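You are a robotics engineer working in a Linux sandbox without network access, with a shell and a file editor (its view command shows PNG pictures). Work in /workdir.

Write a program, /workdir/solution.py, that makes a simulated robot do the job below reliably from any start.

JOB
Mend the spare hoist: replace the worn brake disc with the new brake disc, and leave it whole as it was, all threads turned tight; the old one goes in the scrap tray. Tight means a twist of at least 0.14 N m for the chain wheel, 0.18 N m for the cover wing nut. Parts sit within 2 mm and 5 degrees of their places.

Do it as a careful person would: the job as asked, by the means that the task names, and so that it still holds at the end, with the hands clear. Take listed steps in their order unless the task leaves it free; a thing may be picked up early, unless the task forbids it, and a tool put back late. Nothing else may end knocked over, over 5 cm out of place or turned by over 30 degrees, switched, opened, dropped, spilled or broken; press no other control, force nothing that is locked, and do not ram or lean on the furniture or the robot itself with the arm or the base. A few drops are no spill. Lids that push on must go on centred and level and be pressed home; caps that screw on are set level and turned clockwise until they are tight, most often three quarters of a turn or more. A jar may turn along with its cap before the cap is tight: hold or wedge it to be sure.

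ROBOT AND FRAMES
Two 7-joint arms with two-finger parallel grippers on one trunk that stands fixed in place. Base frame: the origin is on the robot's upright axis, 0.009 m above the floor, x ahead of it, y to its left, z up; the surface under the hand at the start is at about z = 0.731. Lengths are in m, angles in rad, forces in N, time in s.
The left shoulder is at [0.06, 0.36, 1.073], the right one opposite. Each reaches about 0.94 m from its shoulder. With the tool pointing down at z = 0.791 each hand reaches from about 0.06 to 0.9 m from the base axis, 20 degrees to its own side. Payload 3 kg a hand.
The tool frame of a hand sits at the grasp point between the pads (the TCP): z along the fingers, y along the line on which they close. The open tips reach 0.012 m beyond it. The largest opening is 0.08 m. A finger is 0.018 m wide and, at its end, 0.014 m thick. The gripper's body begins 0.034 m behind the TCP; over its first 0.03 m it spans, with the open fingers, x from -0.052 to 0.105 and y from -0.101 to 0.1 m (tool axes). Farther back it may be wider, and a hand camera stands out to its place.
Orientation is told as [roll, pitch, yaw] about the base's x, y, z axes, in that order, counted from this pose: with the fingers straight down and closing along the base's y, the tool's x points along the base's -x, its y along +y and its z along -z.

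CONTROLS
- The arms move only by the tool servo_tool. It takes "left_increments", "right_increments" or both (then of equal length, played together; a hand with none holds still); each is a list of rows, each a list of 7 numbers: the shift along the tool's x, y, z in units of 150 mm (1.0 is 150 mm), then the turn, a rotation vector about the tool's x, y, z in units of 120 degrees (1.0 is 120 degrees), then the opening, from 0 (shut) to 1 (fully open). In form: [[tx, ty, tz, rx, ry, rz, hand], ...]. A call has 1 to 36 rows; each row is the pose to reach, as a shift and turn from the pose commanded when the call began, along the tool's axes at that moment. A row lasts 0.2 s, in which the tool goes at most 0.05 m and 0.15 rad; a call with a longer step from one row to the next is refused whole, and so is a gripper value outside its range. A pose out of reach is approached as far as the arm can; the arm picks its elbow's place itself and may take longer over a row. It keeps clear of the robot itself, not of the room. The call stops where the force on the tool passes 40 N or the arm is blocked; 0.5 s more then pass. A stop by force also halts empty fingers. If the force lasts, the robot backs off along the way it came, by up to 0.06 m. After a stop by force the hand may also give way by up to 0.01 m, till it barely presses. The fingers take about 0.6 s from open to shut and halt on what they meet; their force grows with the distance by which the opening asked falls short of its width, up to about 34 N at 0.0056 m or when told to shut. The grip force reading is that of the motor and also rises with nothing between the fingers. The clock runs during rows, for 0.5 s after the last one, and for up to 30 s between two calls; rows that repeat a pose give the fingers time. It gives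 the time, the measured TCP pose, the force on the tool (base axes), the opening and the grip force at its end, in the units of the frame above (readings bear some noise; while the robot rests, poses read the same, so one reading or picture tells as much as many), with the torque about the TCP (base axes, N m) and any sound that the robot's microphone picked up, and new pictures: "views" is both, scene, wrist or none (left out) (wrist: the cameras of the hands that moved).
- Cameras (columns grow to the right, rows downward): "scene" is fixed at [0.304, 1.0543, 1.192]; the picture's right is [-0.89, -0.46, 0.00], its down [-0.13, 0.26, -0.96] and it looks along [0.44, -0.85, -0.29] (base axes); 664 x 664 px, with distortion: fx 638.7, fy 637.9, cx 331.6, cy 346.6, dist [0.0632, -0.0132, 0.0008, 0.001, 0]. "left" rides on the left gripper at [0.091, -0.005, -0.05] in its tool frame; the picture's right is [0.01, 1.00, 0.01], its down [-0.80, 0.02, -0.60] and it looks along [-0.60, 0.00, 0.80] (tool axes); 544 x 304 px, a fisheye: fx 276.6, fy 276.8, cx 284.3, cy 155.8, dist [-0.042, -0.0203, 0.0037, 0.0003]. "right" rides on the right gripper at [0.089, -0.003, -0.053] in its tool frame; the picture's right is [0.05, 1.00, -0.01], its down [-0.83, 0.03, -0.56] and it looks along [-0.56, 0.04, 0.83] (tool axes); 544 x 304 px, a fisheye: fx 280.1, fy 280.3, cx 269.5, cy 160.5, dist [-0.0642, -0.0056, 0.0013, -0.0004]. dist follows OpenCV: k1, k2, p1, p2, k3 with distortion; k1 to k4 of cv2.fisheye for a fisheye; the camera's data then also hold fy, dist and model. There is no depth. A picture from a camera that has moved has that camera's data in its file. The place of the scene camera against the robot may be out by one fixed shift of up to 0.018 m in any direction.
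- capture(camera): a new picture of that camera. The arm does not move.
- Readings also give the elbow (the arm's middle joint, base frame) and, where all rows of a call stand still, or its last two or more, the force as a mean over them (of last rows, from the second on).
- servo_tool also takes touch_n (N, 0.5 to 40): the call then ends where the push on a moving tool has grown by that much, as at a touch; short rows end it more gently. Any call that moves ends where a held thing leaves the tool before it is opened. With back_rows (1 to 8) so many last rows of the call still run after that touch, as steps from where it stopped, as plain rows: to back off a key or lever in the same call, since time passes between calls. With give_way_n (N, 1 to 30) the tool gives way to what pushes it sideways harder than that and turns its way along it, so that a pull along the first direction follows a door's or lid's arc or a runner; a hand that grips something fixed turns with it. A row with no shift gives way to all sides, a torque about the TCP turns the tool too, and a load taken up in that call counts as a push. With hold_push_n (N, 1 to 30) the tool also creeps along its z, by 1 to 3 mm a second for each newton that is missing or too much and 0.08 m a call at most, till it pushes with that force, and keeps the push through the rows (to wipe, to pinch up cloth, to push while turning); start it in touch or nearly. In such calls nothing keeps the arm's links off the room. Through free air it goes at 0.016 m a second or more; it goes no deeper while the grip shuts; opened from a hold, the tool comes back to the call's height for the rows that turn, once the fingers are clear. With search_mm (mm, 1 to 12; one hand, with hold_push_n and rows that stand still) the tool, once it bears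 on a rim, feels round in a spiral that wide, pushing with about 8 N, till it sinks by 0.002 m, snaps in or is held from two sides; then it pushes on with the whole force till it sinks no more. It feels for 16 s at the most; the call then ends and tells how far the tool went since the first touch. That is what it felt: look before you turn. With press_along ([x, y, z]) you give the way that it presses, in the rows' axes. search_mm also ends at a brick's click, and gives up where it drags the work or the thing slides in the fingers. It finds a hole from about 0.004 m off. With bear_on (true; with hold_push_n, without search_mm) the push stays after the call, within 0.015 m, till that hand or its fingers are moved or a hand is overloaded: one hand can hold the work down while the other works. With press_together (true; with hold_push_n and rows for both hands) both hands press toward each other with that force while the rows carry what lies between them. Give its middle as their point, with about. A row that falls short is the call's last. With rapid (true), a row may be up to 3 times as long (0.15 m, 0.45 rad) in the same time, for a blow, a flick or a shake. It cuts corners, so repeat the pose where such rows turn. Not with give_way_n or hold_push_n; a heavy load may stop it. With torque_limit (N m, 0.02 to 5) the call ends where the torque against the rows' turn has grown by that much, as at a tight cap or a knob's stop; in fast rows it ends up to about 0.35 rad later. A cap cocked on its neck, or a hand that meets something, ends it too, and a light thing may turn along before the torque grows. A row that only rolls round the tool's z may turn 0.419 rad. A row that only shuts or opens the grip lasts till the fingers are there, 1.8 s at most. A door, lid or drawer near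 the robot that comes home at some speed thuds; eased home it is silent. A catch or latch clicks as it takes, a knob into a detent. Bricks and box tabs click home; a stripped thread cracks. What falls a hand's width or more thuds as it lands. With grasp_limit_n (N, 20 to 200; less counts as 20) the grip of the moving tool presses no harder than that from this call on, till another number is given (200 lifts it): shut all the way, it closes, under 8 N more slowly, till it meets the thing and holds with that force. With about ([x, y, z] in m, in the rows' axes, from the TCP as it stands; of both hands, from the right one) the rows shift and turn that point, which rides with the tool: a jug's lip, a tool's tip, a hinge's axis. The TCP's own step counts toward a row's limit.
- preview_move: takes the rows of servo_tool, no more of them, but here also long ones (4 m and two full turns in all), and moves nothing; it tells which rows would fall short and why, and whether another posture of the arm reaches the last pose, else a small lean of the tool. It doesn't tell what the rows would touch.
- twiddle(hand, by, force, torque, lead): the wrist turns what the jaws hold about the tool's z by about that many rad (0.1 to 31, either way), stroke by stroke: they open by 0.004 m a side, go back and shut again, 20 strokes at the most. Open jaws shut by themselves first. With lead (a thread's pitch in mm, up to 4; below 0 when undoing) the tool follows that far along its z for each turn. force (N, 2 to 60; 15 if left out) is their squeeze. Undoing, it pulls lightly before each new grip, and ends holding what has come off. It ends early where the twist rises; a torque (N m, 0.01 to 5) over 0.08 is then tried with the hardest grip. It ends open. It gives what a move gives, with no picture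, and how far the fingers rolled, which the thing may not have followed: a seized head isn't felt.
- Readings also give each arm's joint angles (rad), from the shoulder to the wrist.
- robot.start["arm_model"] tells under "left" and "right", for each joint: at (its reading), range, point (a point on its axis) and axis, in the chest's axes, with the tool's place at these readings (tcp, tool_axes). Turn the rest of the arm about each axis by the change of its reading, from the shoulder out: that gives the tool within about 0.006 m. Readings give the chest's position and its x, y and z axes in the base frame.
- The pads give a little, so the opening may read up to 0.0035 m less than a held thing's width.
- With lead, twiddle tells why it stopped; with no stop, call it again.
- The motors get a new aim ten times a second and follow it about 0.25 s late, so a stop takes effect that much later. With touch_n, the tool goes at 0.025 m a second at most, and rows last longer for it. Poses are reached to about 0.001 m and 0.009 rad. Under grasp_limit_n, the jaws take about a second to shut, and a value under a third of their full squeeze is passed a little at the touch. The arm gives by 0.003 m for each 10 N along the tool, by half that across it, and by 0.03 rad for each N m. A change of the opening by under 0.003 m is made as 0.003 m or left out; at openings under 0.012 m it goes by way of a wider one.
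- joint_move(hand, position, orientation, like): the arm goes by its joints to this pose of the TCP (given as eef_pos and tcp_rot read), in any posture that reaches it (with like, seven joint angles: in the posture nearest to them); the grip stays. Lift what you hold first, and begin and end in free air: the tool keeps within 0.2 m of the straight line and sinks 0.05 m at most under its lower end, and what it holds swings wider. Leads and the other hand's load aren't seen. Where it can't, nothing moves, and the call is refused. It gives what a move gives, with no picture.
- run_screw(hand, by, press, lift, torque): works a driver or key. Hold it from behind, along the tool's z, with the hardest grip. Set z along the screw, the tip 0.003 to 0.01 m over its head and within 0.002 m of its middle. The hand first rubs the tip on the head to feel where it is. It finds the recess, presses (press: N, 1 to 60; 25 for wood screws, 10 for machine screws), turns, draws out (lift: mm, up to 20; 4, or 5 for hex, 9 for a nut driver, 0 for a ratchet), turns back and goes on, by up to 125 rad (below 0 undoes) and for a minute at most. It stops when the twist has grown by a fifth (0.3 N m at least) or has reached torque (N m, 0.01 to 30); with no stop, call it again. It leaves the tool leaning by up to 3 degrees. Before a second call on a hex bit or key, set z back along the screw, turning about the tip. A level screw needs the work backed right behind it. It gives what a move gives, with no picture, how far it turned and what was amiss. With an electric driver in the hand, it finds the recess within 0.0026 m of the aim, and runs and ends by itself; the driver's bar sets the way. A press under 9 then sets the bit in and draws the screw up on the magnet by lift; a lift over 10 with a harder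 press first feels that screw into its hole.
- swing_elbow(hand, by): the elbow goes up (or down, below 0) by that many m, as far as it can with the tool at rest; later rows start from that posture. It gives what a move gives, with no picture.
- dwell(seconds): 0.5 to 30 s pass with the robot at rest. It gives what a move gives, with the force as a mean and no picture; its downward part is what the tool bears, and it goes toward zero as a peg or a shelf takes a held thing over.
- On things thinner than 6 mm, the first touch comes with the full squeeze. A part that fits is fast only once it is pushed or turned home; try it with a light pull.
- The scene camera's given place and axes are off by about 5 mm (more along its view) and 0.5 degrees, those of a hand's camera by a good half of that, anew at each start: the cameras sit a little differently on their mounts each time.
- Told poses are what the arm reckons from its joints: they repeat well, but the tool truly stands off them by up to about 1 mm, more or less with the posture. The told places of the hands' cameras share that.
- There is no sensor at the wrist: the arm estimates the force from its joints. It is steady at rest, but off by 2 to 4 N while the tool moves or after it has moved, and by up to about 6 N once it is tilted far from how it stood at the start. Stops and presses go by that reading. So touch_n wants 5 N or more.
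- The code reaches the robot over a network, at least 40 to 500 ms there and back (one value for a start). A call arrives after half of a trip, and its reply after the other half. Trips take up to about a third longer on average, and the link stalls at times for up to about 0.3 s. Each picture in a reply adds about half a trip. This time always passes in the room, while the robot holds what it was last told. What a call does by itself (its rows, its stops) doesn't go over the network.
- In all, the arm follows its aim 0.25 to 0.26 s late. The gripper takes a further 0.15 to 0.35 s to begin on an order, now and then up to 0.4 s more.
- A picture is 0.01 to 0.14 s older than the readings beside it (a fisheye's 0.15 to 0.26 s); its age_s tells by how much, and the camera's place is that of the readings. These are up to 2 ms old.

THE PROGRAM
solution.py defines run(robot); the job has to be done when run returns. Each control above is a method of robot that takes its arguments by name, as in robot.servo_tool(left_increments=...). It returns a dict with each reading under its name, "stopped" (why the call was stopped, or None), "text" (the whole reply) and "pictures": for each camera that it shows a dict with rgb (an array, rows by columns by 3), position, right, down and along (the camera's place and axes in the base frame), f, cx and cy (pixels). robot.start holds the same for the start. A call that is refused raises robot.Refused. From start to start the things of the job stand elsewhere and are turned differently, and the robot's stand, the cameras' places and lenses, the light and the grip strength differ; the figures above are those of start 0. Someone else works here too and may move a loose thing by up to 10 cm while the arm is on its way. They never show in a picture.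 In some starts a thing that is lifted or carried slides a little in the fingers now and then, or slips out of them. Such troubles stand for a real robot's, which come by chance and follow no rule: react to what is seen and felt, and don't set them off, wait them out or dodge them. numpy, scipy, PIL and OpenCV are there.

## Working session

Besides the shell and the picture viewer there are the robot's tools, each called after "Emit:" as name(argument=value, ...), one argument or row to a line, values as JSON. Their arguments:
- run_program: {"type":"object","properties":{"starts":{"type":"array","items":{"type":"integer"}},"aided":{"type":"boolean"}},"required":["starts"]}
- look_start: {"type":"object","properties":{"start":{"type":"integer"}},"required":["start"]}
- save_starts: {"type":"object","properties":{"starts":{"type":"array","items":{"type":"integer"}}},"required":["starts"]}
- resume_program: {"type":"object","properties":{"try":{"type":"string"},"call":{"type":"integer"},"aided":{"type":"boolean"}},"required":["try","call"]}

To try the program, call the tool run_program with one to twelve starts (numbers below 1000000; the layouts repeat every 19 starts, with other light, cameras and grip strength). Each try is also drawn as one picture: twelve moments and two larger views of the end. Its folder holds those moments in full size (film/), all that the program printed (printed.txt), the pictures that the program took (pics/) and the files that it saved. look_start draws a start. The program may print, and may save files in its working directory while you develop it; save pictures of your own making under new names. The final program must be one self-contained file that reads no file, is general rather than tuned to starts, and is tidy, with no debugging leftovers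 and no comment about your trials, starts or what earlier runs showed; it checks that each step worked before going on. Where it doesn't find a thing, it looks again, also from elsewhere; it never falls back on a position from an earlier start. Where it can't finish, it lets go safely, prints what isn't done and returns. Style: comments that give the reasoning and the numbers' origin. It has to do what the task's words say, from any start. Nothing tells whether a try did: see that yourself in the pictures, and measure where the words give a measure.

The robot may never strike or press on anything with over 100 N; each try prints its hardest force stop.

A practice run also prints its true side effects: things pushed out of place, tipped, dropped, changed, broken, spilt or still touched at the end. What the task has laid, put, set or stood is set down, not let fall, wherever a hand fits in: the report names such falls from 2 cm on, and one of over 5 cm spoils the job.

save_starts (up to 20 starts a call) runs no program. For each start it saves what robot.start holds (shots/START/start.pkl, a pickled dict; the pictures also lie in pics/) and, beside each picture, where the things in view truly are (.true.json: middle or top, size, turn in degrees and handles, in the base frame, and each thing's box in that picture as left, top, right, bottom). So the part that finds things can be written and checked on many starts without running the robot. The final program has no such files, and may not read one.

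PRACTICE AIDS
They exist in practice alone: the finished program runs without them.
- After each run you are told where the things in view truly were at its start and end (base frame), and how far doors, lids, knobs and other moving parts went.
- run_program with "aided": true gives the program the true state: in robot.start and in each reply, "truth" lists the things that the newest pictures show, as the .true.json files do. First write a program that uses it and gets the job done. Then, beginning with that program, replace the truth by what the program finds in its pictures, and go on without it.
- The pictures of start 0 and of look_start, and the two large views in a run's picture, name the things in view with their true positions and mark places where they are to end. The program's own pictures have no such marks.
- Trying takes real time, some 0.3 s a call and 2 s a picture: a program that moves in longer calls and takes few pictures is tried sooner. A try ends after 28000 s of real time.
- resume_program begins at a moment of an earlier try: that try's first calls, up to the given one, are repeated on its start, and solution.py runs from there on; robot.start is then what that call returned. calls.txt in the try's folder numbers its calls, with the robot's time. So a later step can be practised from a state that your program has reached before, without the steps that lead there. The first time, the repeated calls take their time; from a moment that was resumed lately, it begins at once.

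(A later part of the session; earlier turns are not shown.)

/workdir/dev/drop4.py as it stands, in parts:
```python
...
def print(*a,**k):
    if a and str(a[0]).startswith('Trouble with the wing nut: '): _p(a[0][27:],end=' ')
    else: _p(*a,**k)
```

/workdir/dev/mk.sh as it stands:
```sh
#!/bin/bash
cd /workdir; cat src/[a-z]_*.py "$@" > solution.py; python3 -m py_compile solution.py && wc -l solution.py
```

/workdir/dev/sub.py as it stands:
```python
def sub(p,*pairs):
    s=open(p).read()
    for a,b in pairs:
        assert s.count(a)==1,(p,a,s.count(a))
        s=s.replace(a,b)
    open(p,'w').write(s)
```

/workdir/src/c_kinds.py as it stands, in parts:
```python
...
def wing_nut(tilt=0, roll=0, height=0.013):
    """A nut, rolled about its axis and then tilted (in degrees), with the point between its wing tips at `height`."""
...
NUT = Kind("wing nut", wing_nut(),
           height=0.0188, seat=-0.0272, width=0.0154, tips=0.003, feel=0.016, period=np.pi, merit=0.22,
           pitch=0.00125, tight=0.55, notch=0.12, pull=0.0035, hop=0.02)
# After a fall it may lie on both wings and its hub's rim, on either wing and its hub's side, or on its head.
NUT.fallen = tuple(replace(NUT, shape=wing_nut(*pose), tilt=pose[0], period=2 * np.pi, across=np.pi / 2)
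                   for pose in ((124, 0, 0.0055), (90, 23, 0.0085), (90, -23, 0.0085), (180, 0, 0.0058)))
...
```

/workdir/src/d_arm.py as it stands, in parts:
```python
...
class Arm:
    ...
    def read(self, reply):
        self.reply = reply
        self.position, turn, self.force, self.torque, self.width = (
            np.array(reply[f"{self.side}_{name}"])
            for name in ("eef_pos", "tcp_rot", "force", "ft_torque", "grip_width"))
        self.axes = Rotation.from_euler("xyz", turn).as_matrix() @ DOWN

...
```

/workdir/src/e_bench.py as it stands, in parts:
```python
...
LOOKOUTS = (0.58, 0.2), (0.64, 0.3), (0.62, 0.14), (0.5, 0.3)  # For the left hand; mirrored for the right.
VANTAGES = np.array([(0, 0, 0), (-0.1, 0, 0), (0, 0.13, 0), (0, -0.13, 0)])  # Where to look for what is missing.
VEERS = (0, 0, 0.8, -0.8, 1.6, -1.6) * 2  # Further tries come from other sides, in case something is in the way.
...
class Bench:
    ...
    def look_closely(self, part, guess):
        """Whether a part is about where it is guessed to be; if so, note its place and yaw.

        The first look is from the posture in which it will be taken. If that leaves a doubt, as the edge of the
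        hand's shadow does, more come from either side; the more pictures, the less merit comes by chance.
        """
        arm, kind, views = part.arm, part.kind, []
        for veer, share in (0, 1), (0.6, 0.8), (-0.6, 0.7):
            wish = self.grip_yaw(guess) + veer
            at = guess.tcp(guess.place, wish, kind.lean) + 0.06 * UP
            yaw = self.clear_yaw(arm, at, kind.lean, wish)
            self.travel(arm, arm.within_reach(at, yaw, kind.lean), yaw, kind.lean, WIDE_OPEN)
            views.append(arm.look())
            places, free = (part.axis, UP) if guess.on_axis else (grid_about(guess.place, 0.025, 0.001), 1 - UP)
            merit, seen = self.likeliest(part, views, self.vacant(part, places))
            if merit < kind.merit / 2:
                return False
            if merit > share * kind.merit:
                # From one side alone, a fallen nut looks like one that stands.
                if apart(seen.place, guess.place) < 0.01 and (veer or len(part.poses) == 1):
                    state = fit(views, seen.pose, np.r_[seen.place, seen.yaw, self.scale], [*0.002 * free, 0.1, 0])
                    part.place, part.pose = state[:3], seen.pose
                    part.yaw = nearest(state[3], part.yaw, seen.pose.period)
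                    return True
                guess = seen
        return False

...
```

```bash
cd /workdir && cat > dev/fm.py <<'E'
# merits of accepted nut matches against the truth
import re,sys,glob,numpy as np
for d in sorted(sum([glob.glob('runs/%s*'%a) for a in sys.argv[1:]],[])):
    L=open(d+'/log.txt').read().split('\n')
    t=0; nuts=[]; ms=[]
    ev=[]
    for i,l in enumerate(L):
        if l and not l.startswith(('##',' ')):
            t=l.split()[0]
        elif l.startswith('## match wing'):
            p=l.split(); ms.append((int(p[4]),float(p[5])))
        elif l.startswith('## fit wing') and float(t)>200:
            s=eval(l[l.index('['):])
            # truth near in time
            c=[]
            for k in range(max(0,i-600),min(len(L),i+30)):
                for m in re.findall(r"\('nut',[^)]*\)",L[k]):
                    o=eval(m)
                    if o[3]<0.76: c.append((round(float(np.hypot(o[1]-s[0],o[2]-s[1])),3),abs(k-i),o[5]))
            c=[x for x in c if x[0]<0.012]
            c.sort(key=lambda x:x[1])
            print(d[5:],t,'views',ms[-1][0],[round(m,2) for _,m in ms[-4:]],'true',c[0][2] if c else 'FALSE')
E
python3 dev/fm.py 047 048 | awk '{print}' | cut -c1-110
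```

```text
047_start0 330 views 1 [0.24, 0.3, 0.3] true 0
047_start0 425 views 2 [0.4, 0.12, 0.18, 0.12] true 124
047_start0 532 views 2 [0.1, 0.13, 0.14, 0.14] true 0
047_start0 632 views 2 [0.37, 0.12, 0.16, 0.12] true 124
047_start0 738 views 2 [0.1, 0.13, 0.13, 0.14] true 0
047_start0 832 views 2 [0.22, 0.13, 0.34, 0.12] true 90
047_start0 937 views 2 [0.11, 0.11, 0.11, 0.11] true 0
047_start0 1035 views 2 [0.39, 0.14, 0.13, 0.11] true 124
047_start0 1141 views 2 [0.1, 0.13, 0.13, 0.12] true 0
047_start0 1239 views 2 [0.35, 0.13, 0.16, 0.11] true 124
047_start0 1347 views 2 [0.11, 0.14, 0.13, 0.13] true 89
047_start0 1445 views 2 [0.15, 0.16, 0.33, 0.11] true 90
047_start0 1654 views 2 [0.22, 0.29, 0.11, 0.13] true 90
047_start0 1771 views 2 [0.15, 0.14, 0.33, 0.14] true 90
047_start0 1872 views 2 [0.39, 0.13, 0.19, 0.13] true 124
047_start0 1988 views 2 [0.1, 0.14, 0.13, 0.14] true 0
047_start0 2086 views 2 [0.36, 0.11, 0.2, 0.11] true 123
047_start0 2195 views 2 [0.11, 0.12, 0.13, 0.13] true 0
047_start0 2294 views 2 [0.16, 0.17, 0.32, 0.11] true 90
047_start0 2401 views 2 [0.12, 0.15, 0.15, 0.12] true 0
047_start0 2502 views 2 [0.16, 0.16, 0.32, 0.1] true 90
047_start0 2612 views 2 [0.12, 0.12, 0.14, 0.11] true 0
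047_start0 2711 views 2 [0.35, 0.14, 0.17, 0.1] true 124
047_start14 390 views 1 [0.25, 0.25, 0.28] true 0
047_start14 485 views 2 [0.39, 0.13, 0.13, 0.11] true 0
047_start14 615 views 2 [0.12, 0.11, 0.12, 0.1] true 0
047_start14 726 views 2 [0.19, 0.17, 0.35, 0.15] true 85
047_start14 907 views 2 [0.12, 0.12, 0.12, 0.16] true 0
047_start14 1016 views 2 [0.34, 0.12, 0.13, 0.12] true 124
047_start14 1136 views 2 [0.14, 0.12, 0.1, 0.1] true 124
047_start14 1238 views 2 [0.39, 0.13, 0.16, 0.11] true 124
047_start14 1370 views 2 [0.13, 0.13, 0.1, 0.11] true 0
047_start14 1584 views 2 [0.17, 0.28, 0.19, 0.14] true 90
047_start14 1659 views 2 [0.12, 0.13, 0.13, 0.18] true 0
047_start14 1771 views 2 [0.2, 0.18, 0.34, 0.15] true 90
047_start14 1928 views 2 [0.44, 0.14, 0.2, 0.17] true 123
047_start14 2040 views 2 [0.13, 0.14, 0.11, 0.2] true 124
047_start14 2148 views 2 [0.35, 0.13, 0.11, 0.11] true 124
047_start14 2272 views 2 [0.12, 0.12, 0.1, 0.11] true 0
047_start14 2375 views 2 [0.39, 0.13, 0.13, 0.12] true 0
047_start14 2500 views 2 [0.11, 0.14, 0.09, 0.11] true 0
047_start14 2713 views 2 [0.18, 0.29, 0.19, 0.14] true 90
047_start14 2826 views 2 [0.11, 0.12, 0.11, 0.08] true 0
047_start14 2936 views 2 [0.19, 0.2, 0.4, 0.14] true 90
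047_start14 3125 views 2 [0.46, 0.16, 0.16, 0.17] true 124
047_start14 3242 views 2 [0.12, 0.14, 0.11, 0.1] true 0
047_start5 347 views 1 [0.24, 0.3, 0.28] true 0
047_start5 426 views 2 [0.14, 0.27, 0.16, 0.11] true 90
047_start5 611 views 2 [0.37, 0.14, 0.15, 0.13] true 124
047_start5 705 views 2 [0.12, 0.12, 0.13, 0.11] true 0
047_start5 786 views 2 [0.37, 0.15, 0.17, 0.11] true 124
047_start5 881 views 2 [0.14, 0.12, 0.15, 0.13] true 90
047_start5 962 views 2 [0.11, 0.3, 0.16, 0.08] true 90
047_start5 1078 views 3 [0.1, 0.11, 0.11, 0.07] true 90
047_start5 1164 views 2 [0.2, 0.17, 0.4, 0.15] true 90
047_start5 1332 views 2 [0.41, 0.14, 0.17, 0.14] true 124
047_start5 1425 views 2 [0.13, 0.13, 0.13, 0.14] true 124
047_start5 1507 views 2 [0.41, 0.14, 0.15, 0.13] true 0
047_start5 1602 views 2 [0.15, 0.13, 0.16, 0.11] true 77
047_start5 1682 views 2 [0.4, 0.14, 0.15, 0.12] true 124
047_start5 1781 views 2 [0.1, 0.13, 0.12, 0.15] true 90
047_start5 1864 views 2 [0.19, 0.15, 0.34, 0.16] true 90
047_start5 2034 views 2 [0.38, 0.12, 0.17, 0.13] true 124
047_start5 2128 views 2 [0.13, 0.11, 0.14, 0.11] true 0
047_start5 2212 views 2 [0.29, 0.13, 0.11, 0.11] true 124
047_start5 2305 views 2 [0.12, 0.13, 0.13, 0.14] true 0
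047_start5 2389 views 2 [0.19, 0.16, 0.38, 0.16] true 90
047_start5 2490 views 2 [0.11, 0.12, 0.14, 0.16] true 77
047_start5 2574 views 2 [0.2, 0.16, 0.37, 0.13] true 90
047_start8 361 views 1 [0.24, 0.23, 0.32] true 0
047_start8 459 views 2 [0.17, 0.25, 0.12, 0.1] true 90
047_start8 572 views 2 [0.14, 0.13, 0.35, 0.13] true 90
047_start8 788 views 2 [0.2, 0.14, 0.35, 0.15] true 90
047_start8 908 views 2 [0.1, 0.09, 0.14, 0.14] true 0
047_start8 1067 views 2 [0.13, 0.12, 0.15, 0.18] true 0
047_start8 1232 views 2 [0.12, 0.12, 0.14, 0.14] true 0
047_start8 1331 views 2 [0.18, 0.3, 0.14, 0.09] true 90
047_start8 1441 views 2 [0.12, 0.12, 0.14, 0.16] true 0
047_start8 1541 views 2 [0.18, 0.33, 0.16, 0.08] true 90
047_start8 1749 views 2 [0.38, 0.14, 0.15, 0.16] true 124
047_start8 1855 views 2 [0.12, 0.12, 0.13, 0.17] true 0
047_start8 2015 views 2 [0.13, 0.14, 0.12, 0.11] true 0
047_start8 2118 views 2 [0.17, 0.2, 0.36, 0.12] true 90
047_start8 2231 views 2 [0.12, 0.09, 0.11, 0.13] true 0
047_start8 2334 views 2 [0.16, 0.33, 0.18, 0.09] true 90
047_start8 2442 views 2 [0.11, 0.12, 0.13, 0.15] true 90
047_start8 2545 views 2 [0.19, 0.19, 0.39, 0.13] true 90
047_start8 2655 views 2 [0.13, 0.11, 0.11, 0.15] true 0
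047_start8 2756 views 2 [0.37, 0.1, 0.17, 0.13] true 124
047_start8 2864 views 2 [0.13, 0.12, 0.12, 0.13] true 90
047_start8 2964 views 2 [0.16, 0.37, 0.17, 0.11] true 90
047_start8 3075 views 2 [0.12, 0.14, 0.11, 0.11] true 0
048_start0 439 views 2 [0.19, 0.13, 0.14, 0.12] true 143
048_start0 537 views 3 [0.15, 0.11, 0.11, 0.11] true 142
048_start0 645 views 3 [0.19, 0.11, 0.11, 0.11] true 141
048_start0 728 views 2 [0.19, 0.13, 0.11, 0.16] true 131
048_start0 793 views 2 [0.29, 0.18, 0.18, 0.15] true 124
048_start0 877 views 2 [0.22, 0.19, 0.18, 0.16] true 90
048_start0 1088 views 2 [0.37, 0.12, 0.15, 0.13] true 124
048_start0 2220 views 2 [0.19, 0.15, 0.14, 0.12] true FALSE
048_start0 3141 views 2 [0.18, 0.13, 0.13, 0.14] true FALSE
048_start0 4136 views 2 [0.18, 0.13, 0.13, 0.13] true FALSE
048_start14 429 views 2 [0.13, 0.14, 0.15, 0.14] true 0
048_start14 590 views 2 [0.44, 0.21, 0.17, 0.18] true 124
048_start14 682 views 2 [0.33, 0.14, 0.1, 0.08] true 124
048_start14 730 views 2 [0.46, 0.15, 0.19, 0.17] true 124
048_start14 825 views 2 [0.12, 0.14, 0.13, 0.14] true 0
048_start14 1020 views 2 [0.39, 0.17, 0.19, 0.17] true 124
048_start14 1120 views 2 [0.12, 0.15, 0.12, 0.16] true 0
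048_start14 1454 views 2 [0.1, 0.1, 0.12, 0.12] true 0
048_start14 1648 views 2 [0.17, 0.28, 0.19, 0.14] true 90
048_start14 1814 views 2 [0.36, 0.13, 0.19, 0.14] true 124
048_start14 1913 views 2 [0.1, 0.13, 0.13, 0.14] true 0
048_start14 2246 views 2 [0.22, 0.15, 0.19, 0.17] true FALSE
048_start149 441 views 2 [0.17, 0.11, 0.13, 0.31] true 180
048_start149 609 views 2 [0.47, 0.19, 0.21, 0.17] true 124
048_start149 653 views 2 [0.46, 0.2, 0.23, 0.19] true 124
048_start149 742 views 2 [0.12, 0.13, 0.13, 0.15] true 0
048_start149 4487 views 2 [0.18, 0.11, 0.12, 0.08] true FALSE
048_start149 4711 views 2 [0.16, 0.13, 0.16, 0.16] true 0
048_start149 4845 views 2 [0.25, 0.14, 0.35, 0.18] true 90
048_start149 4929 views 2 [0.1, 0.12, 0.12, 0.14] true 0
048_start149 5074 views 2 [0.13, 0.15, 0.15, 0.17] true 0
048_start154 455 views 2 [0.18, 0.16, 0.2, 0.14] true 0
048_start154 537 views 2 [0.11, 0.1, 0.13, 0.1] true 0
048_start154 723 views 3 [0.12, 0.17, 0.27, 0.08] true 88
048_start154 816 views 2 [0.17, 0.33, 0.15, 0.1] true 90
048_start154 866 views 2 [0.22, 0.33, 0.15, 0.15] true 90
048_start154 956 views 2 [0.17, 0.18, 0.18, 0.21] true 0
048_start17 387 views 2 [0.42, 0.14, 0.14, 0.15] true 124
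048_start17 480 views 2 [0.13, 0.11, 0.11, 0.12] true 0
048_start17 568 views 2 [0.11, 0.12, 0.12, 0.1] true 0
048_start17 700 views 2 [0.14, 0.12, 0.14, 0.1] true 0
048_start17 942 views 2 [0.15, 0.17, 0.19, 0.16] true 0
048_start5 451 views 2 [0.13, 0.13, 0.13, 0.15] true 0
048_start5 939 views 2 [0.21, 0.33, 0.14, 0.14] true 87
048_start5 1022 views 2 [0.1, 0.14, 0.12, 0.11] true 0
048_start5 1091 views 2 [0.1, 0.12, 0.13, 0.09] true 0
048_start5 1408 views 2 [0.18, 0.15, 0.32, 0.12] true 90
048_start5 1491 views 2 [0.11, 0.12, 0.13, 0.13] true 0
```

```bash
cd /workdir && for s in 14 149; do python3 - $s <<'E'
import re,sys
L=open(f'runs/048_start{sys.argv[1]}/log.txt').read().split('\n')
t=0; out=[]
for l in L:
    if l and not l.startswith(('##',' ')):
        t=l.split()[0]
        m=re.findall(r"\('(?:nut)',[^)]*\)",l)
        if m and ('open_to' in l.split()[2] or 'travel/creep'==l.split()[2]): out.append('%s %s %s %s'%(t,l.split()[1],l.split()[2],m))
    elif l.startswith(('## TROUBLE','## survey')): out.append(t+' '+l[:120])
i=[k for k,o in enumerate(out) if 'not to be seen' in o][0]
print(out[0]); print('\n'.join(out[max(0,i-6):i+1]))
E
done
```

```text
202 ## survey 1.0337 -1.6858 0.7461 [0.7275, 0.0885, 0.9125] [0.7273, 0.0888, 0.9125] [0.5375, -0.0215] [0.5375, -0.1115] [0
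1680 ## TROUBLE step/take_up/stand_up/stand_up the fingers missed its wings
1870 L stand_up/stand_up/let_go/open_to ["('nut', 0.534, -0.114, 0.747, -41.0, 0)"]
1950 L travel/creep ["('nut', 0.541, -0.108, 0.923, -149.0, 57)"]
1951 L open_to ["('nut', 0.666, -0.022, 0.745, -136.0, 65)"]
1953 ## TROUBLE step DROP
2279 ## TROUBLE step/take_up/stand_up/stand_up the fingers missed its wings
3042 ## TROUBLE step/take_up/locate the wing nut is not to be seen
160 ## survey 0.9589 -1.5078 0.7356 [0.6568, 0.0612, 0.89] [0.6561, 0.0613, 0.89] [0.4668, -0.1388] [0.3768, -0.0088] [0.366
490 L stand_up/stand_up/let_go/open_to ["('nut', 0.469, -0.176, 0.73, -43.0, 124)"]
609 ## TROUBLE step/take_up/stand_up/stand_up it fell over again
704 L stand_up/stand_up/let_go/open_to ["('nut', 0.464, -0.142, 0.735, 129.0, 0)"]
773 L travel/creep ["('nut', 0.472, -0.139, 0.913, 4.0, 57)"]
774 L open_to ["('nut', 0.718, -0.121, 0.734, 4.0, 7)"]
776 ## TROUBLE step DROP
1505 ## TROUBLE step/take_up/locate the wing nut is not to be seen
```

```bash
cd /workdir && python3 - <<'E'
exec(open('dev/sub.py').read())
sub('src/c_kinds.py',
("NUT.fallen = tuple(replace(NUT, shape=wing_nut(*pose), tilt=pose[0], period=2 * np.pi, across=np.pi / 2)",
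 "# With so many poses and yaws to choose from, more merit comes by chance.\nNUT.fallen = tuple(replace(NUT, shape=wing_nut(*pose), tilt=pose[0], period=2 * np.pi, across=np.pi / 2, merit=0.32)"))
sub('src/e_bench.py',
("if merit > share * kind.merit:","if merit > share * seen.pose.merit:"),
("VANTAGES = np.array([(0, 0, 0), (-0.1, 0, 0), (0, 0.13, 0), (0, -0.13, 0)])  # Where to look for what is missing.",
 "# Where to look for what is missing, from where it was last.\nVANTAGES = np.array([(0, 0, 0), (-0.1, 0, 0), (0, 0.13, 0), (0, -0.13, 0), (0.13, 0.13, 0), (0.13, -0.13, 0)])"))
E
grep -n "VANTAGES" src/*.py; awk 'length>120' src/*.py
```

```text
src/e_bench.py:18:VANTAGES = np.array([(0, 0, 0), (-0.1, 0, 0), (0, 0.13, 0), (0, -0.13, 0), (0.13, 0.13, 0), (0.13, -0.13, 0)])
src/e_bench.py:273:        for shift in [VANTAGES[0], *VANTAGES]:
src/e_bench.py:322:        for about in part.place + VANTAGES:
```

```bash
cd /workdir && python3 - <<'E'
exec(open('dev/sub.py').read())
sub('src/e_bench.py',
("        for shift in [VANTAGES[0], *VANTAGES]:\n","        for shift in [VANTAGES[0], *VANTAGES[:4]]:  # Not those ahead, where the leaflet stands.\n"))
E
dev/mk.sh dev/log2.py
```

```text
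1226 solution.py
```

Emit:
run_program(
  starts=[161,162,163,164,165,166,167,168,169,170,171,172],
)

```text
start 161: the program ran to its end; ended at 1518 s after 688 calls; force stops 0; side effects: none; picture: runs/049_start161/film.png
truly, at the start (base frame, m): bronze backing ring middle [0.692, 0.134, 0.819], turned -89.0 degrees; ratchet middle [0.692, 0.134, 0.826], turned -89.0 degrees; new brake disc middle [0.567, 0.267, 0.751], turned 71.0 degrees; hoist cover middle [0.692, 0.134, 0.867], turned -89.0 degrees; chain wheel middle [0.692, 0.134, 0.852], turned -89.0 degrees; cover wing nut middle [0.69, 0.196, 0.87], turned -89.0 degrees; cover wing nut middle [0.693, 0.072, 0.871], turned 9.0 degrees; worn brake disc middle [0.692, 0.134, 0.833], turned -89.0 degrees; hoist scrap top [0.626, -0.168, 0.735], turned -67.0 degrees; disc rest middle [0.568, 0.263, 0.74], turned -123.0 degrees; scrap tray middle [0.626, -0.168, 0.745], turned -67.0 degrees
truly, at the end (base frame, m): bronze backing ring middle [0.692, 0.134, 0.819], turned -89.0 degrees; ratchet middle [0.692, 0.134, 0.826], turned -89.0 degrees; new brake disc middle [0.691, 0.134, 0.833], turned 52.0 degrees; hoist cover middle [0.692, 0.134, 0.867], turned -89.0 degrees; chain wheel middle [0.692, 0.134, 0.852], turned -60.0 degrees; cover wing nut middle [0.69, 0.196, 0.87], turned -117.0 degrees; cover wing nut middle [0.693, 0.072, 0.87], turned -127.0 degrees; worn brake disc middle [0.625, -0.169, 0.738], turned -95.0 degrees; hoist scrap top [0.626, -0.168, 0.735], turned -67.0 degrees
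Trouble with the wing nut: it slipped out of the left hand.
The hoist is mended.

start 162: the program ran to its end; ended at 1508 s after 666 calls; force stops 0; side effects: none; picture: runs/049_start162/film.png
truly, at the start (base frame, m): bronze backing ring middle [0.656, 0.035, 0.841], turned -86.0 degrees; ratchet middle [0.656, 0.035, 0.849], turned -86.0 degrees; new brake disc middle [0.585, 0.251, 0.767], turned -128.0 degrees; hoist cover middle [0.656, 0.035, 0.893], turned -86.0 degrees; chain wheel middle [0.656, 0.035, 0.877], turned -86.0 degrees; cover wing nut middle [0.651, 0.101, 0.899], turned -63.0 degrees; cover wing nut middle [0.661, -0.03, 0.898], turned 50.0 degrees; worn brake disc middle [0.656, 0.035, 0.856], turned -86.0 degrees; hoist scrap top [0.702, -0.219, 0.752], turned -76.0 degrees; disc rest middle [0.583, 0.255, 0.756], turned -115.0 degrees; scrap tray middle [0.702, -0.219, 0.762], turned -76.0 degrees
truly, at the end (base frame, m): bronze backing ring middle [0.656, 0.035, 0.841], turned -86.0 degrees; ratchet middle [0.656, 0.035, 0.849], turned -86.0 degrees; new brake disc middle [0.656, 0.035, 0.856], turned -130.0 degrees; hoist cover middle [0.656, 0.035, 0.893], turned -86.0 degrees; chain wheel middle [0.656, 0.035, 0.877], turned 18.0 degrees; cover wing nut middle [0.651, 0.101, 0.896], turned -99.0 degrees; cover wing nut middle [0.661, -0.03, 0.896], turned 22.0 degrees; worn brake disc middle [0.704, -0.219, 0.755], turned -107.0 degrees; hoist scrap top [0.702, -0.219, 0.752], turned -76.0 degrees
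The hoist is mended.

start 163: the program ran to its end; ended at 1641 s after 690 calls; force stops 0; side effects: none; picture: runs/049_start163/film.png
truly, at the start (base frame, m): bronze backing ring middle [0.653, -0.028, 0.831], turned -92.0 degrees; ratchet middle [0.653, -0.028, 0.838], turned -92.0 degrees; new brake disc middle [0.609, 0.228, 0.763], turned 86.0 degrees; hoist cover middle [0.653, -0.028, 0.88], turned -92.0 degrees; chain wheel middle [0.653, -0.028, 0.865], turned -92.0 degrees; cover wing nut middle [0.655, 0.034, 0.884], turned 16.0 degrees; cover wing nut middle [0.651, -0.09, 0.885], turned -84.0 degrees; hoist scrap top [0.562, -0.351, 0.747], turned -128.0 degrees; disc rest middle [0.612, 0.227, 0.752], turned -94.0 degrees; scrap tray middle [0.562, -0.351, 0.757], turned -128.0 degrees
truly, at the end (base frame, m): bronze backing ring middle [0.653, -0.028, 0.831], turned -92.0 degrees; ratchet middle [0.653, -0.028, 0.838], turned -92.0 degrees; hoist cover middle [0.653, -0.028, 0.88], turned -92.0 degrees; chain wheel middle [0.653, -0.028, 0.865], turned 7.0 degrees; cover wing nut middle [0.655, 0.034, 0.884], turned -118.0 degrees; cover wing nut middle [0.651, -0.09, 0.884], turned 24.0 degrees; worn brake disc middle [0.563, -0.35, 0.75], turned -115.0 degrees; hoist scrap top [0.562, -0.351, 0.747], turned -128.0 degrees; scrap tray middle [0.562, -0.351, 0.757], turned -128.0 degrees
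Trouble with the worn disc: it slipped out of the right hand.
The hoist is mended.

start 164: the program ran to its end; ended at 1686 s after 702 calls; force stops 0; side effects: none; picture: runs/049_start164/film.png
truly, at the start (base frame, m): bronze backing ring middle [0.764, 0.063, 0.833], turned -96.0 degrees; ratchet middle [0.764, 0.063, 0.84], turned -96.0 degrees; new brake disc middle [0.625, 0.246, 0.765], turned 81.0 degrees; hoist cover middle [0.764, 0.063, 0.881], turned -96.0 degrees; chain wheel middle [0.764, 0.063, 0.866], turned -96.0 degrees; cover wing nut middle [0.771, 0.124, 0.884], turned -96.0 degrees; cover wing nut middle [0.758, 0.002, 0.884], turned -96.0 degrees; worn brake disc middle [0.764, 0.063, 0.847], turned -96.0 degrees; hoist scrap top [0.642, -0.199, 0.75], turned -147.0 degrees; disc rest middle [0.627, 0.247, 0.754], turned -111.0 degrees; scrap tray middle [0.642, -0.199, 0.76], turned -147.0 degrees
truly, at the end (base frame, m): bronze backing ring middle [0.764, 0.063, 0.833], turned -96.0 degrees; ratchet middle [0.764, 0.063, 0.84], turned -96.0 degrees; new brake disc middle [0.765, 0.063, 0.847], turned 59.0 degrees; hoist cover middle [0.765, 0.063, 0.881], turned -96.0 degrees; chain wheel middle [0.764, 0.063, 0.866], turned 91.0 degrees; cover wing nut middle [0.771, 0.124, 0.884], turned -116.0 degrees; cover wing nut middle [0.758, 0.002, 0.884], turned -133.0 degrees; worn brake disc middle [0.637, -0.191, 0.753], turned -104.0 degrees; hoist scrap top [0.642, -0.198, 0.75], turned -147.0 degrees
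Trouble with the chain wheel: the fingers did not close on it squarely.
The hoist is mended.

start 165: the program ran to its end; ended at 1404 s after 631 calls; force stops 0; side effects: none; picture: runs/049_start165/film.png
truly, at the start (base frame, m): bronze backing ring middle [0.672, 0.095, 0.827], turned -88.0 degrees; ratchet middle [0.672, 0.095, 0.834], turned -88.0 degrees; new brake disc middle [0.582, 0.256, 0.757], turned 76.0 degrees; hoist cover middle [0.672, 0.095, 0.876], turned -88.0 degrees; chain wheel middle [0.672, 0.095, 0.862], turned -88.0 degrees; cover wing nut middle [0.67, 0.158, 0.882], turned 28.0 degrees; cover wing nut middle [0.674, 0.032, 0.88], turned -88.0 degrees; worn brake disc middle [0.672, 0.095, 0.841], turned -88.0 degrees; hoist scrap top [0.68, -0.164, 0.742], turned -64.0 degrees; disc rest middle [0.586, 0.253, 0.746], turned -130.0 degrees; scrap tray middle [0.68, -0.164, 0.752], turned -64.0 degrees
truly, at the end (base frame, m): bronze backing ring middle [0.672, 0.095, 0.827], turned -88.0 degrees; ratchet middle [0.672, 0.095, 0.834], turned -88.0 degrees; new brake disc middle [0.672, 0.095, 0.841], turned 45.0 degrees; hoist cover middle [0.673, 0.095, 0.876], turned -88.0 degrees; chain wheel middle [0.672, 0.095, 0.862], turned 62.0 degrees; cover wing nut middle [0.67, 0.158, 0.88], turned -123.0 degrees; cover wing nut middle [0.674, 0.032, 0.88], turned -117.0 degrees; worn brake disc middle [0.676, -0.164, 0.745], turned -102.0 degrees; hoist scrap top [0.68, -0.164, 0.742], turned -64.0 degrees
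The hoist is mended.

start 166: the program ran to its end; ended at 1506 s after 699 calls; force stops 0; side effects: none; picture: runs/049_start166/film.png
truly, at the start (base frame, m): bronze backing ring middle [0.728, 0.089, 0.839], turned -96.0 degrees; ratchet middle [0.728, 0.089, 0.847], turned -97.0 degrees; new brake disc middle [0.798, 0.233, 0.767], turned -127.0 degrees; hoist cover middle [0.728, 0.089, 0.891], turned -96.0 degrees; chain wheel middle [0.728, 0.089, 0.875], turned -96.0 degrees; cover wing nut middle [0.735, 0.154, 0.895], turned -132.0 degrees; cover wing nut middle [0.72, 0.023, 0.897], turned -37.0 degrees; hoist scrap top [0.757, -0.297, 0.751], turned -143.0 degrees
truly, at the end (base frame, m): bronze backing ring middle [0.728, 0.089, 0.839], turned -96.0 degrees; ratchet middle [0.728, 0.089, 0.847], turned -96.0 degrees; new brake disc middle [0.728, 0.089, 0.854], turned -52.0 degrees; hoist cover middle [0.728, 0.089, 0.891], turned -97.0 degrees; chain wheel middle [0.728, 0.089, 0.875], turned -66.0 degrees; cover wing nut middle [0.735, 0.154, 0.894], turned -58.0 degrees; cover wing nut middle [0.72, 0.023, 0.894], turned -93.0 degrees; worn brake disc middle [0.759, -0.296, 0.754], turned -115.0 degrees; hoist scrap top [0.758, -0.297, 0.751], turned -143.0 degrees
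Trouble with the shaft cap: the fingers did not close on it squarely.
The hoist is mended.

start 167: the program ran to its end; ended at 1451 s after 659 calls; force stops 1, the hardest at 40 N; side effects: none; picture: runs/049_start167/film.png
truly, at the start (base frame, m): bronze backing ring middle [0.693, -0.058, 0.83], turned -92.0 degrees; ratchet middle [0.693, -0.058, 0.837], turned -92.0 degrees; new brake disc middle [0.575, 0.196, 0.758], turned 45.0 degrees; hoist cover middle [0.693, -0.058, 0.881], turned -92.0 degrees; chain wheel middle [0.693, -0.058, 0.866], turned -92.0 degrees; cover wing nut middle [0.695, 0.008, 0.887], turned 92.0 degrees; cover wing nut middle [0.691, -0.124, 0.885], turned -92.0 degrees; worn brake disc middle [0.693, -0.058, 0.845], turned -92.0 degrees; hoist scrap top [0.822, -0.346, 0.741], turned -85.0 degrees; disc rest middle [0.575, 0.196, 0.746], turned -135.0 degrees
truly, at the end (base frame, m): bronze backing ring middle [0.693, -0.058, 0.83], turned -92.0 degrees; ratchet middle [0.693, -0.058, 0.837], turned -92.0 degrees; new brake disc middle [0.693, -0.059, 0.845], turned 33.0 degrees; hoist cover middle [0.694, -0.058, 0.881], turned -92.0 degrees; chain wheel middle [0.693, -0.058, 0.866], turned -51.0 degrees; cover wing nut middle [0.695, 0.008, 0.885], turned 67.0 degrees; cover wing nut middle [0.691, -0.124, 0.885], turned 7.0 degrees; worn brake disc middle [0.822, -0.347, 0.744], turned -119.0 degrees; hoist scrap top [0.822, -0.346, 0.741], turned -85.0 degrees
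The hoist is mended.

start 168: the program ran to its end; ended at 1515 s after 688 calls; force stops 0; side effects: none; picture: runs/049_start168/film.png
truly, at the start (base frame, m): bronze backing ring middle [0.657, 0.061, 0.821], turned -86.0 degrees; ratchet middle [0.657, 0.061, 0.828], turned -86.0 degrees; new brake disc middle [0.501, 0.25, 0.755], turned 105.0 degrees; hoist cover middle [0.657, 0.061, 0.869], turned -86.0 degrees; chain wheel middle [0.657, 0.061, 0.855], turned -86.0 degrees; cover wing nut middle [0.653, 0.122, 0.874], turned 49.0 degrees; cover wing nut middle [0.66, 0.0, 0.872], turned -86.0 degrees; worn brake disc middle [0.657, 0.061, 0.835], turned -86.0 degrees; hoist scrap top [0.753, -0.321, 0.739], turned -85.0 degrees; disc rest middle [0.501, 0.254, 0.744], turned -83.0 degrees
truly, at the end (base frame, m): bronze backing ring middle [0.657, 0.061, 0.821], turned -86.0 degrees; ratchet middle [0.657, 0.061, 0.828], turned -86.0 degrees; new brake disc middle [0.657, 0.061, 0.835], turned 92.0 degrees; hoist cover middle [0.657, 0.061, 0.869], turned -87.0 degrees; chain wheel middle [0.657, 0.061, 0.855], turned 15.0 degrees; cover wing nut middle [0.653, 0.122, 0.872], turned -112.0 degrees; cover wing nut middle [0.66, 0.0, 0.872], turned 26.0 degrees; worn brake disc middle [0.754, -0.319, 0.742], turned -116.0 degrees; hoist scrap top [0.753, -0.321, 0.739], turned -85.0 degrees; disc rest middle [0.501, 0.254, 0.744], turned -83.0 degrees
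The hoist is mended.

start 169: the program ran to its end; ended at 1615 s after 683 calls; force stops 0; side effects: none; picture: runs/049_start169/film.png
truly, at the start (base frame, m): bronze backing ring middle [0.724, -0.003, 0.83], turned -97.0 degrees; ratchet middle [0.724, -0.003, 0.837], turned -97.0 degrees; new brake disc middle [0.725, 0.228, 0.759], turned -88.0 degrees; hoist cover middle [0.724, -0.003, 0.879], turned -97.0 degrees; chain wheel middle [0.724, -0.003, 0.864], turned -97.0 degrees; cover wing nut middle [0.732, 0.06, 0.885], turned 165.0 degrees; cover wing nut middle [0.716, -0.067, 0.883], turned -97.0 degrees; worn brake disc middle [0.724, -0.003, 0.844], turned -97.0 degrees; hoist scrap top [0.806, -0.294, 0.744], turned -98.0 degrees; disc rest middle [0.73, 0.229, 0.748], turned -69.0 degrees
truly, at the end (base frame, m): bronze backing ring middle [0.724, -0.003, 0.83], turned -97.0 degrees; ratchet middle [0.724, -0.003, 0.837], turned -97.0 degrees; new brake disc middle [0.724, -0.004, 0.844], turned -112.0 degrees; hoist cover middle [0.723, -0.003, 0.879], turned -97.0 degrees; chain wheel middle [0.724, -0.003, 0.864], turned 71.0 degrees; cover wing nut middle [0.62, 0.046, 0.748], turned 93.0 degrees; cover wing nut middle [0.535, -0.203, 0.749], turned -24.0 degrees; worn brake disc middle [0.806, -0.292, 0.747], turned -115.0 degrees; hoist scrap top [0.806, -0.294, 0.744], turned -98.0 degrees
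Trouble with the chain wheel: it slipped out of the right hand.
Trouble with the chain wheel: the fingers did not close on it squarely.
Trouble with the wing nut: it slipped out of the left hand.
Trouble with the wing nut: the left hand met something on its way.
Trouble with the wing nut: the left hand met something on its way.
Trouble with the wing nut: the left hand met something on its way.
Trouble with the wing nut: the left hand met something on its way.
Trouble with the wing nut: the left hand met something on its way.
Trouble with the wing nut: the left hand met something on its way.
Trouble with the wing nut: the left hand met something on its way.
Trouble with the wing nut: the left hand met something on its way.
Trouble with the wing nut: the left hand met something on its way.
Trouble with the wing nut: the left hand met something on its way.
Trouble with the wing nut: the left hand met something on its way.
Stopped: every try with the wing nut failed. Not done: screw on the wing nut, screw on the wing nut.

start 170: the program ran to its end; ended at 1460 s after 674 calls; force stops 0; side effects: none; picture: runs/049_start170/film.png
truly, at the start (base frame, m): bronze backing ring middle [0.663, 0.099, 0.836], turned -85.0 degrees; ratchet middle [0.663, 0.099, 0.843], turned -85.0 degrees; new brake disc middle [0.63, 0.339, 0.767], turned -105.0 degrees; hoist cover middle [0.663, 0.099, 0.886], turned -85.0 degrees; chain wheel middle [0.663, 0.099, 0.871], turned -85.0 degrees; cover wing nut middle [0.658, 0.162, 0.892], turned -71.0 degrees; cover wing nut middle [0.668, 0.035, 0.89], turned 133.0 degrees; worn brake disc middle [0.663, 0.099, 0.851], turned -85.0 degrees; hoist scrap top [0.798, -0.158, 0.751], turned -91.0 degrees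; disc rest middle [0.627, 0.34, 0.756], turned -124.0 degrees; scrap tray middle [0.798, -0.158, 0.76], turned -91.0 degrees
truly, at the end (base frame, m): bronze backing ring middle [0.663, 0.099, 0.836], turned -85.0 degrees; ratchet middle [0.663, 0.099, 0.843], turned -85.0 degrees; new brake disc middle [0.664, 0.098, 0.851], turned -128.0 degrees; hoist cover middle [0.664, 0.099, 0.886], turned -85.0 degrees; chain wheel middle [0.663, 0.099, 0.871], turned -81.0 degrees; cover wing nut middle [0.658, 0.162, 0.889], turned -68.0 degrees; cover wing nut middle [0.668, 0.035, 0.889], turned -82.0 degrees; worn brake disc middle [0.798, -0.156, 0.753], turned -104.0 degrees; hoist scrap top [0.798, -0.158, 0.751], turned -91.0 degrees; disc rest middle [0.627, 0.34, 0.756], turned -124.0 degrees
The hoist is mended.

start 171: the program ran to its end; ended at 1601 s after 704 calls; force stops 0; side effects: none; picture: runs/049_start171/film.png
truly, at the start (base frame, m): bronze backing ring middle [0.732, 0.133, 0.819], turned -85.0 degrees; ratchet middle [0.732, 0.133, 0.826], turned -85.0 degrees; new brake disc middle [0.721, 0.385, 0.75], turned 64.0 degrees; hoist cover middle [0.732, 0.133, 0.868], turned -85.0 degrees; chain wheel middle [0.732, 0.133, 0.853], turned -85.0 degrees; cover wing nut middle [0.726, 0.195, 0.873], turned 176.0 degrees; cover wing nut middle [0.738, 0.071, 0.872], turned -91.0 degrees; worn brake disc middle [0.732, 0.133, 0.833], turned -85.0 degrees; hoist scrap top [0.646, -0.1, 0.735], turned -69.0 degrees; scrap tray middle [0.646, -0.1, 0.745], turned -69.0 degrees
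truly, at the end (base frame, m): bronze backing ring middle [0.732, 0.133, 0.819], turned -85.0 degrees; ratchet middle [0.732, 0.133, 0.826], turned -85.0 degrees; new brake disc middle [0.732, 0.133, 0.833], turned 34.0 degrees; hoist cover middle [0.732, 0.132, 0.868], turned -85.0 degrees; chain wheel middle [0.732, 0.133, 0.853], turned 69.0 degrees; cover wing nut middle [0.726, 0.195, 0.871], turned 43.0 degrees; cover wing nut middle [0.738, 0.071, 0.871], turned 43.0 degrees; worn brake disc middle [0.648, -0.1, 0.738], turned -96.0 degrees; hoist scrap top [0.646, -0.1, 0.735], turned -69.0 degrees
The hoist is mended.

start 172: the program ran to its end; ended at 1715 s after 704 calls; force stops 0; side effects: none; picture: runs/049_start172/film.png
truly, at the start (base frame, m): bronze backing ring middle [0.733, 0.042, 0.828], turned -93.0 degrees; ratchet middle [0.733, 0.042, 0.835], turned -93.0 degrees; new brake disc middle [0.585, 0.236, 0.762], turned -125.0 degrees; hoist cover middle [0.733, 0.042, 0.876], turned -93.0 degrees; chain wheel middle [0.733, 0.042, 0.861], turned -93.0 degrees; cover wing nut middle [0.736, 0.103, 0.881], turned 163.0 degrees; cover wing nut middle [0.729, -0.02, 0.879], turned -93.0 degrees; hoist scrap top [0.671, -0.317, 0.745], turned -48.0 degrees; scrap tray middle [0.671, -0.317, 0.755], turned -48.0 degrees; disc rest middle [0.585, 0.236, 0.75], turned -123.0 degrees
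truly, at the end (base frame, m): bronze backing ring middle [0.733, 0.042, 0.828], turned -93.0 degrees; ratchet middle [0.733, 0.042, 0.835], turned -93.0 degrees; hoist cover middle [0.734, 0.041, 0.876], turned -93.0 degrees; chain wheel middle [0.733, 0.042, 0.861], turned 65.0 degrees; cover wing nut middle [0.736, 0.103, 0.879], turned -82.0 degrees; cover wing nut middle [0.729, -0.02, 0.879], turned -133.0 degrees; worn brake disc middle [0.665, -0.309, 0.748], turned -115.0 degrees; hoist scrap top [0.671, -0.317, 0.745], turned -48.0 degrees
The hoist is mended.
```

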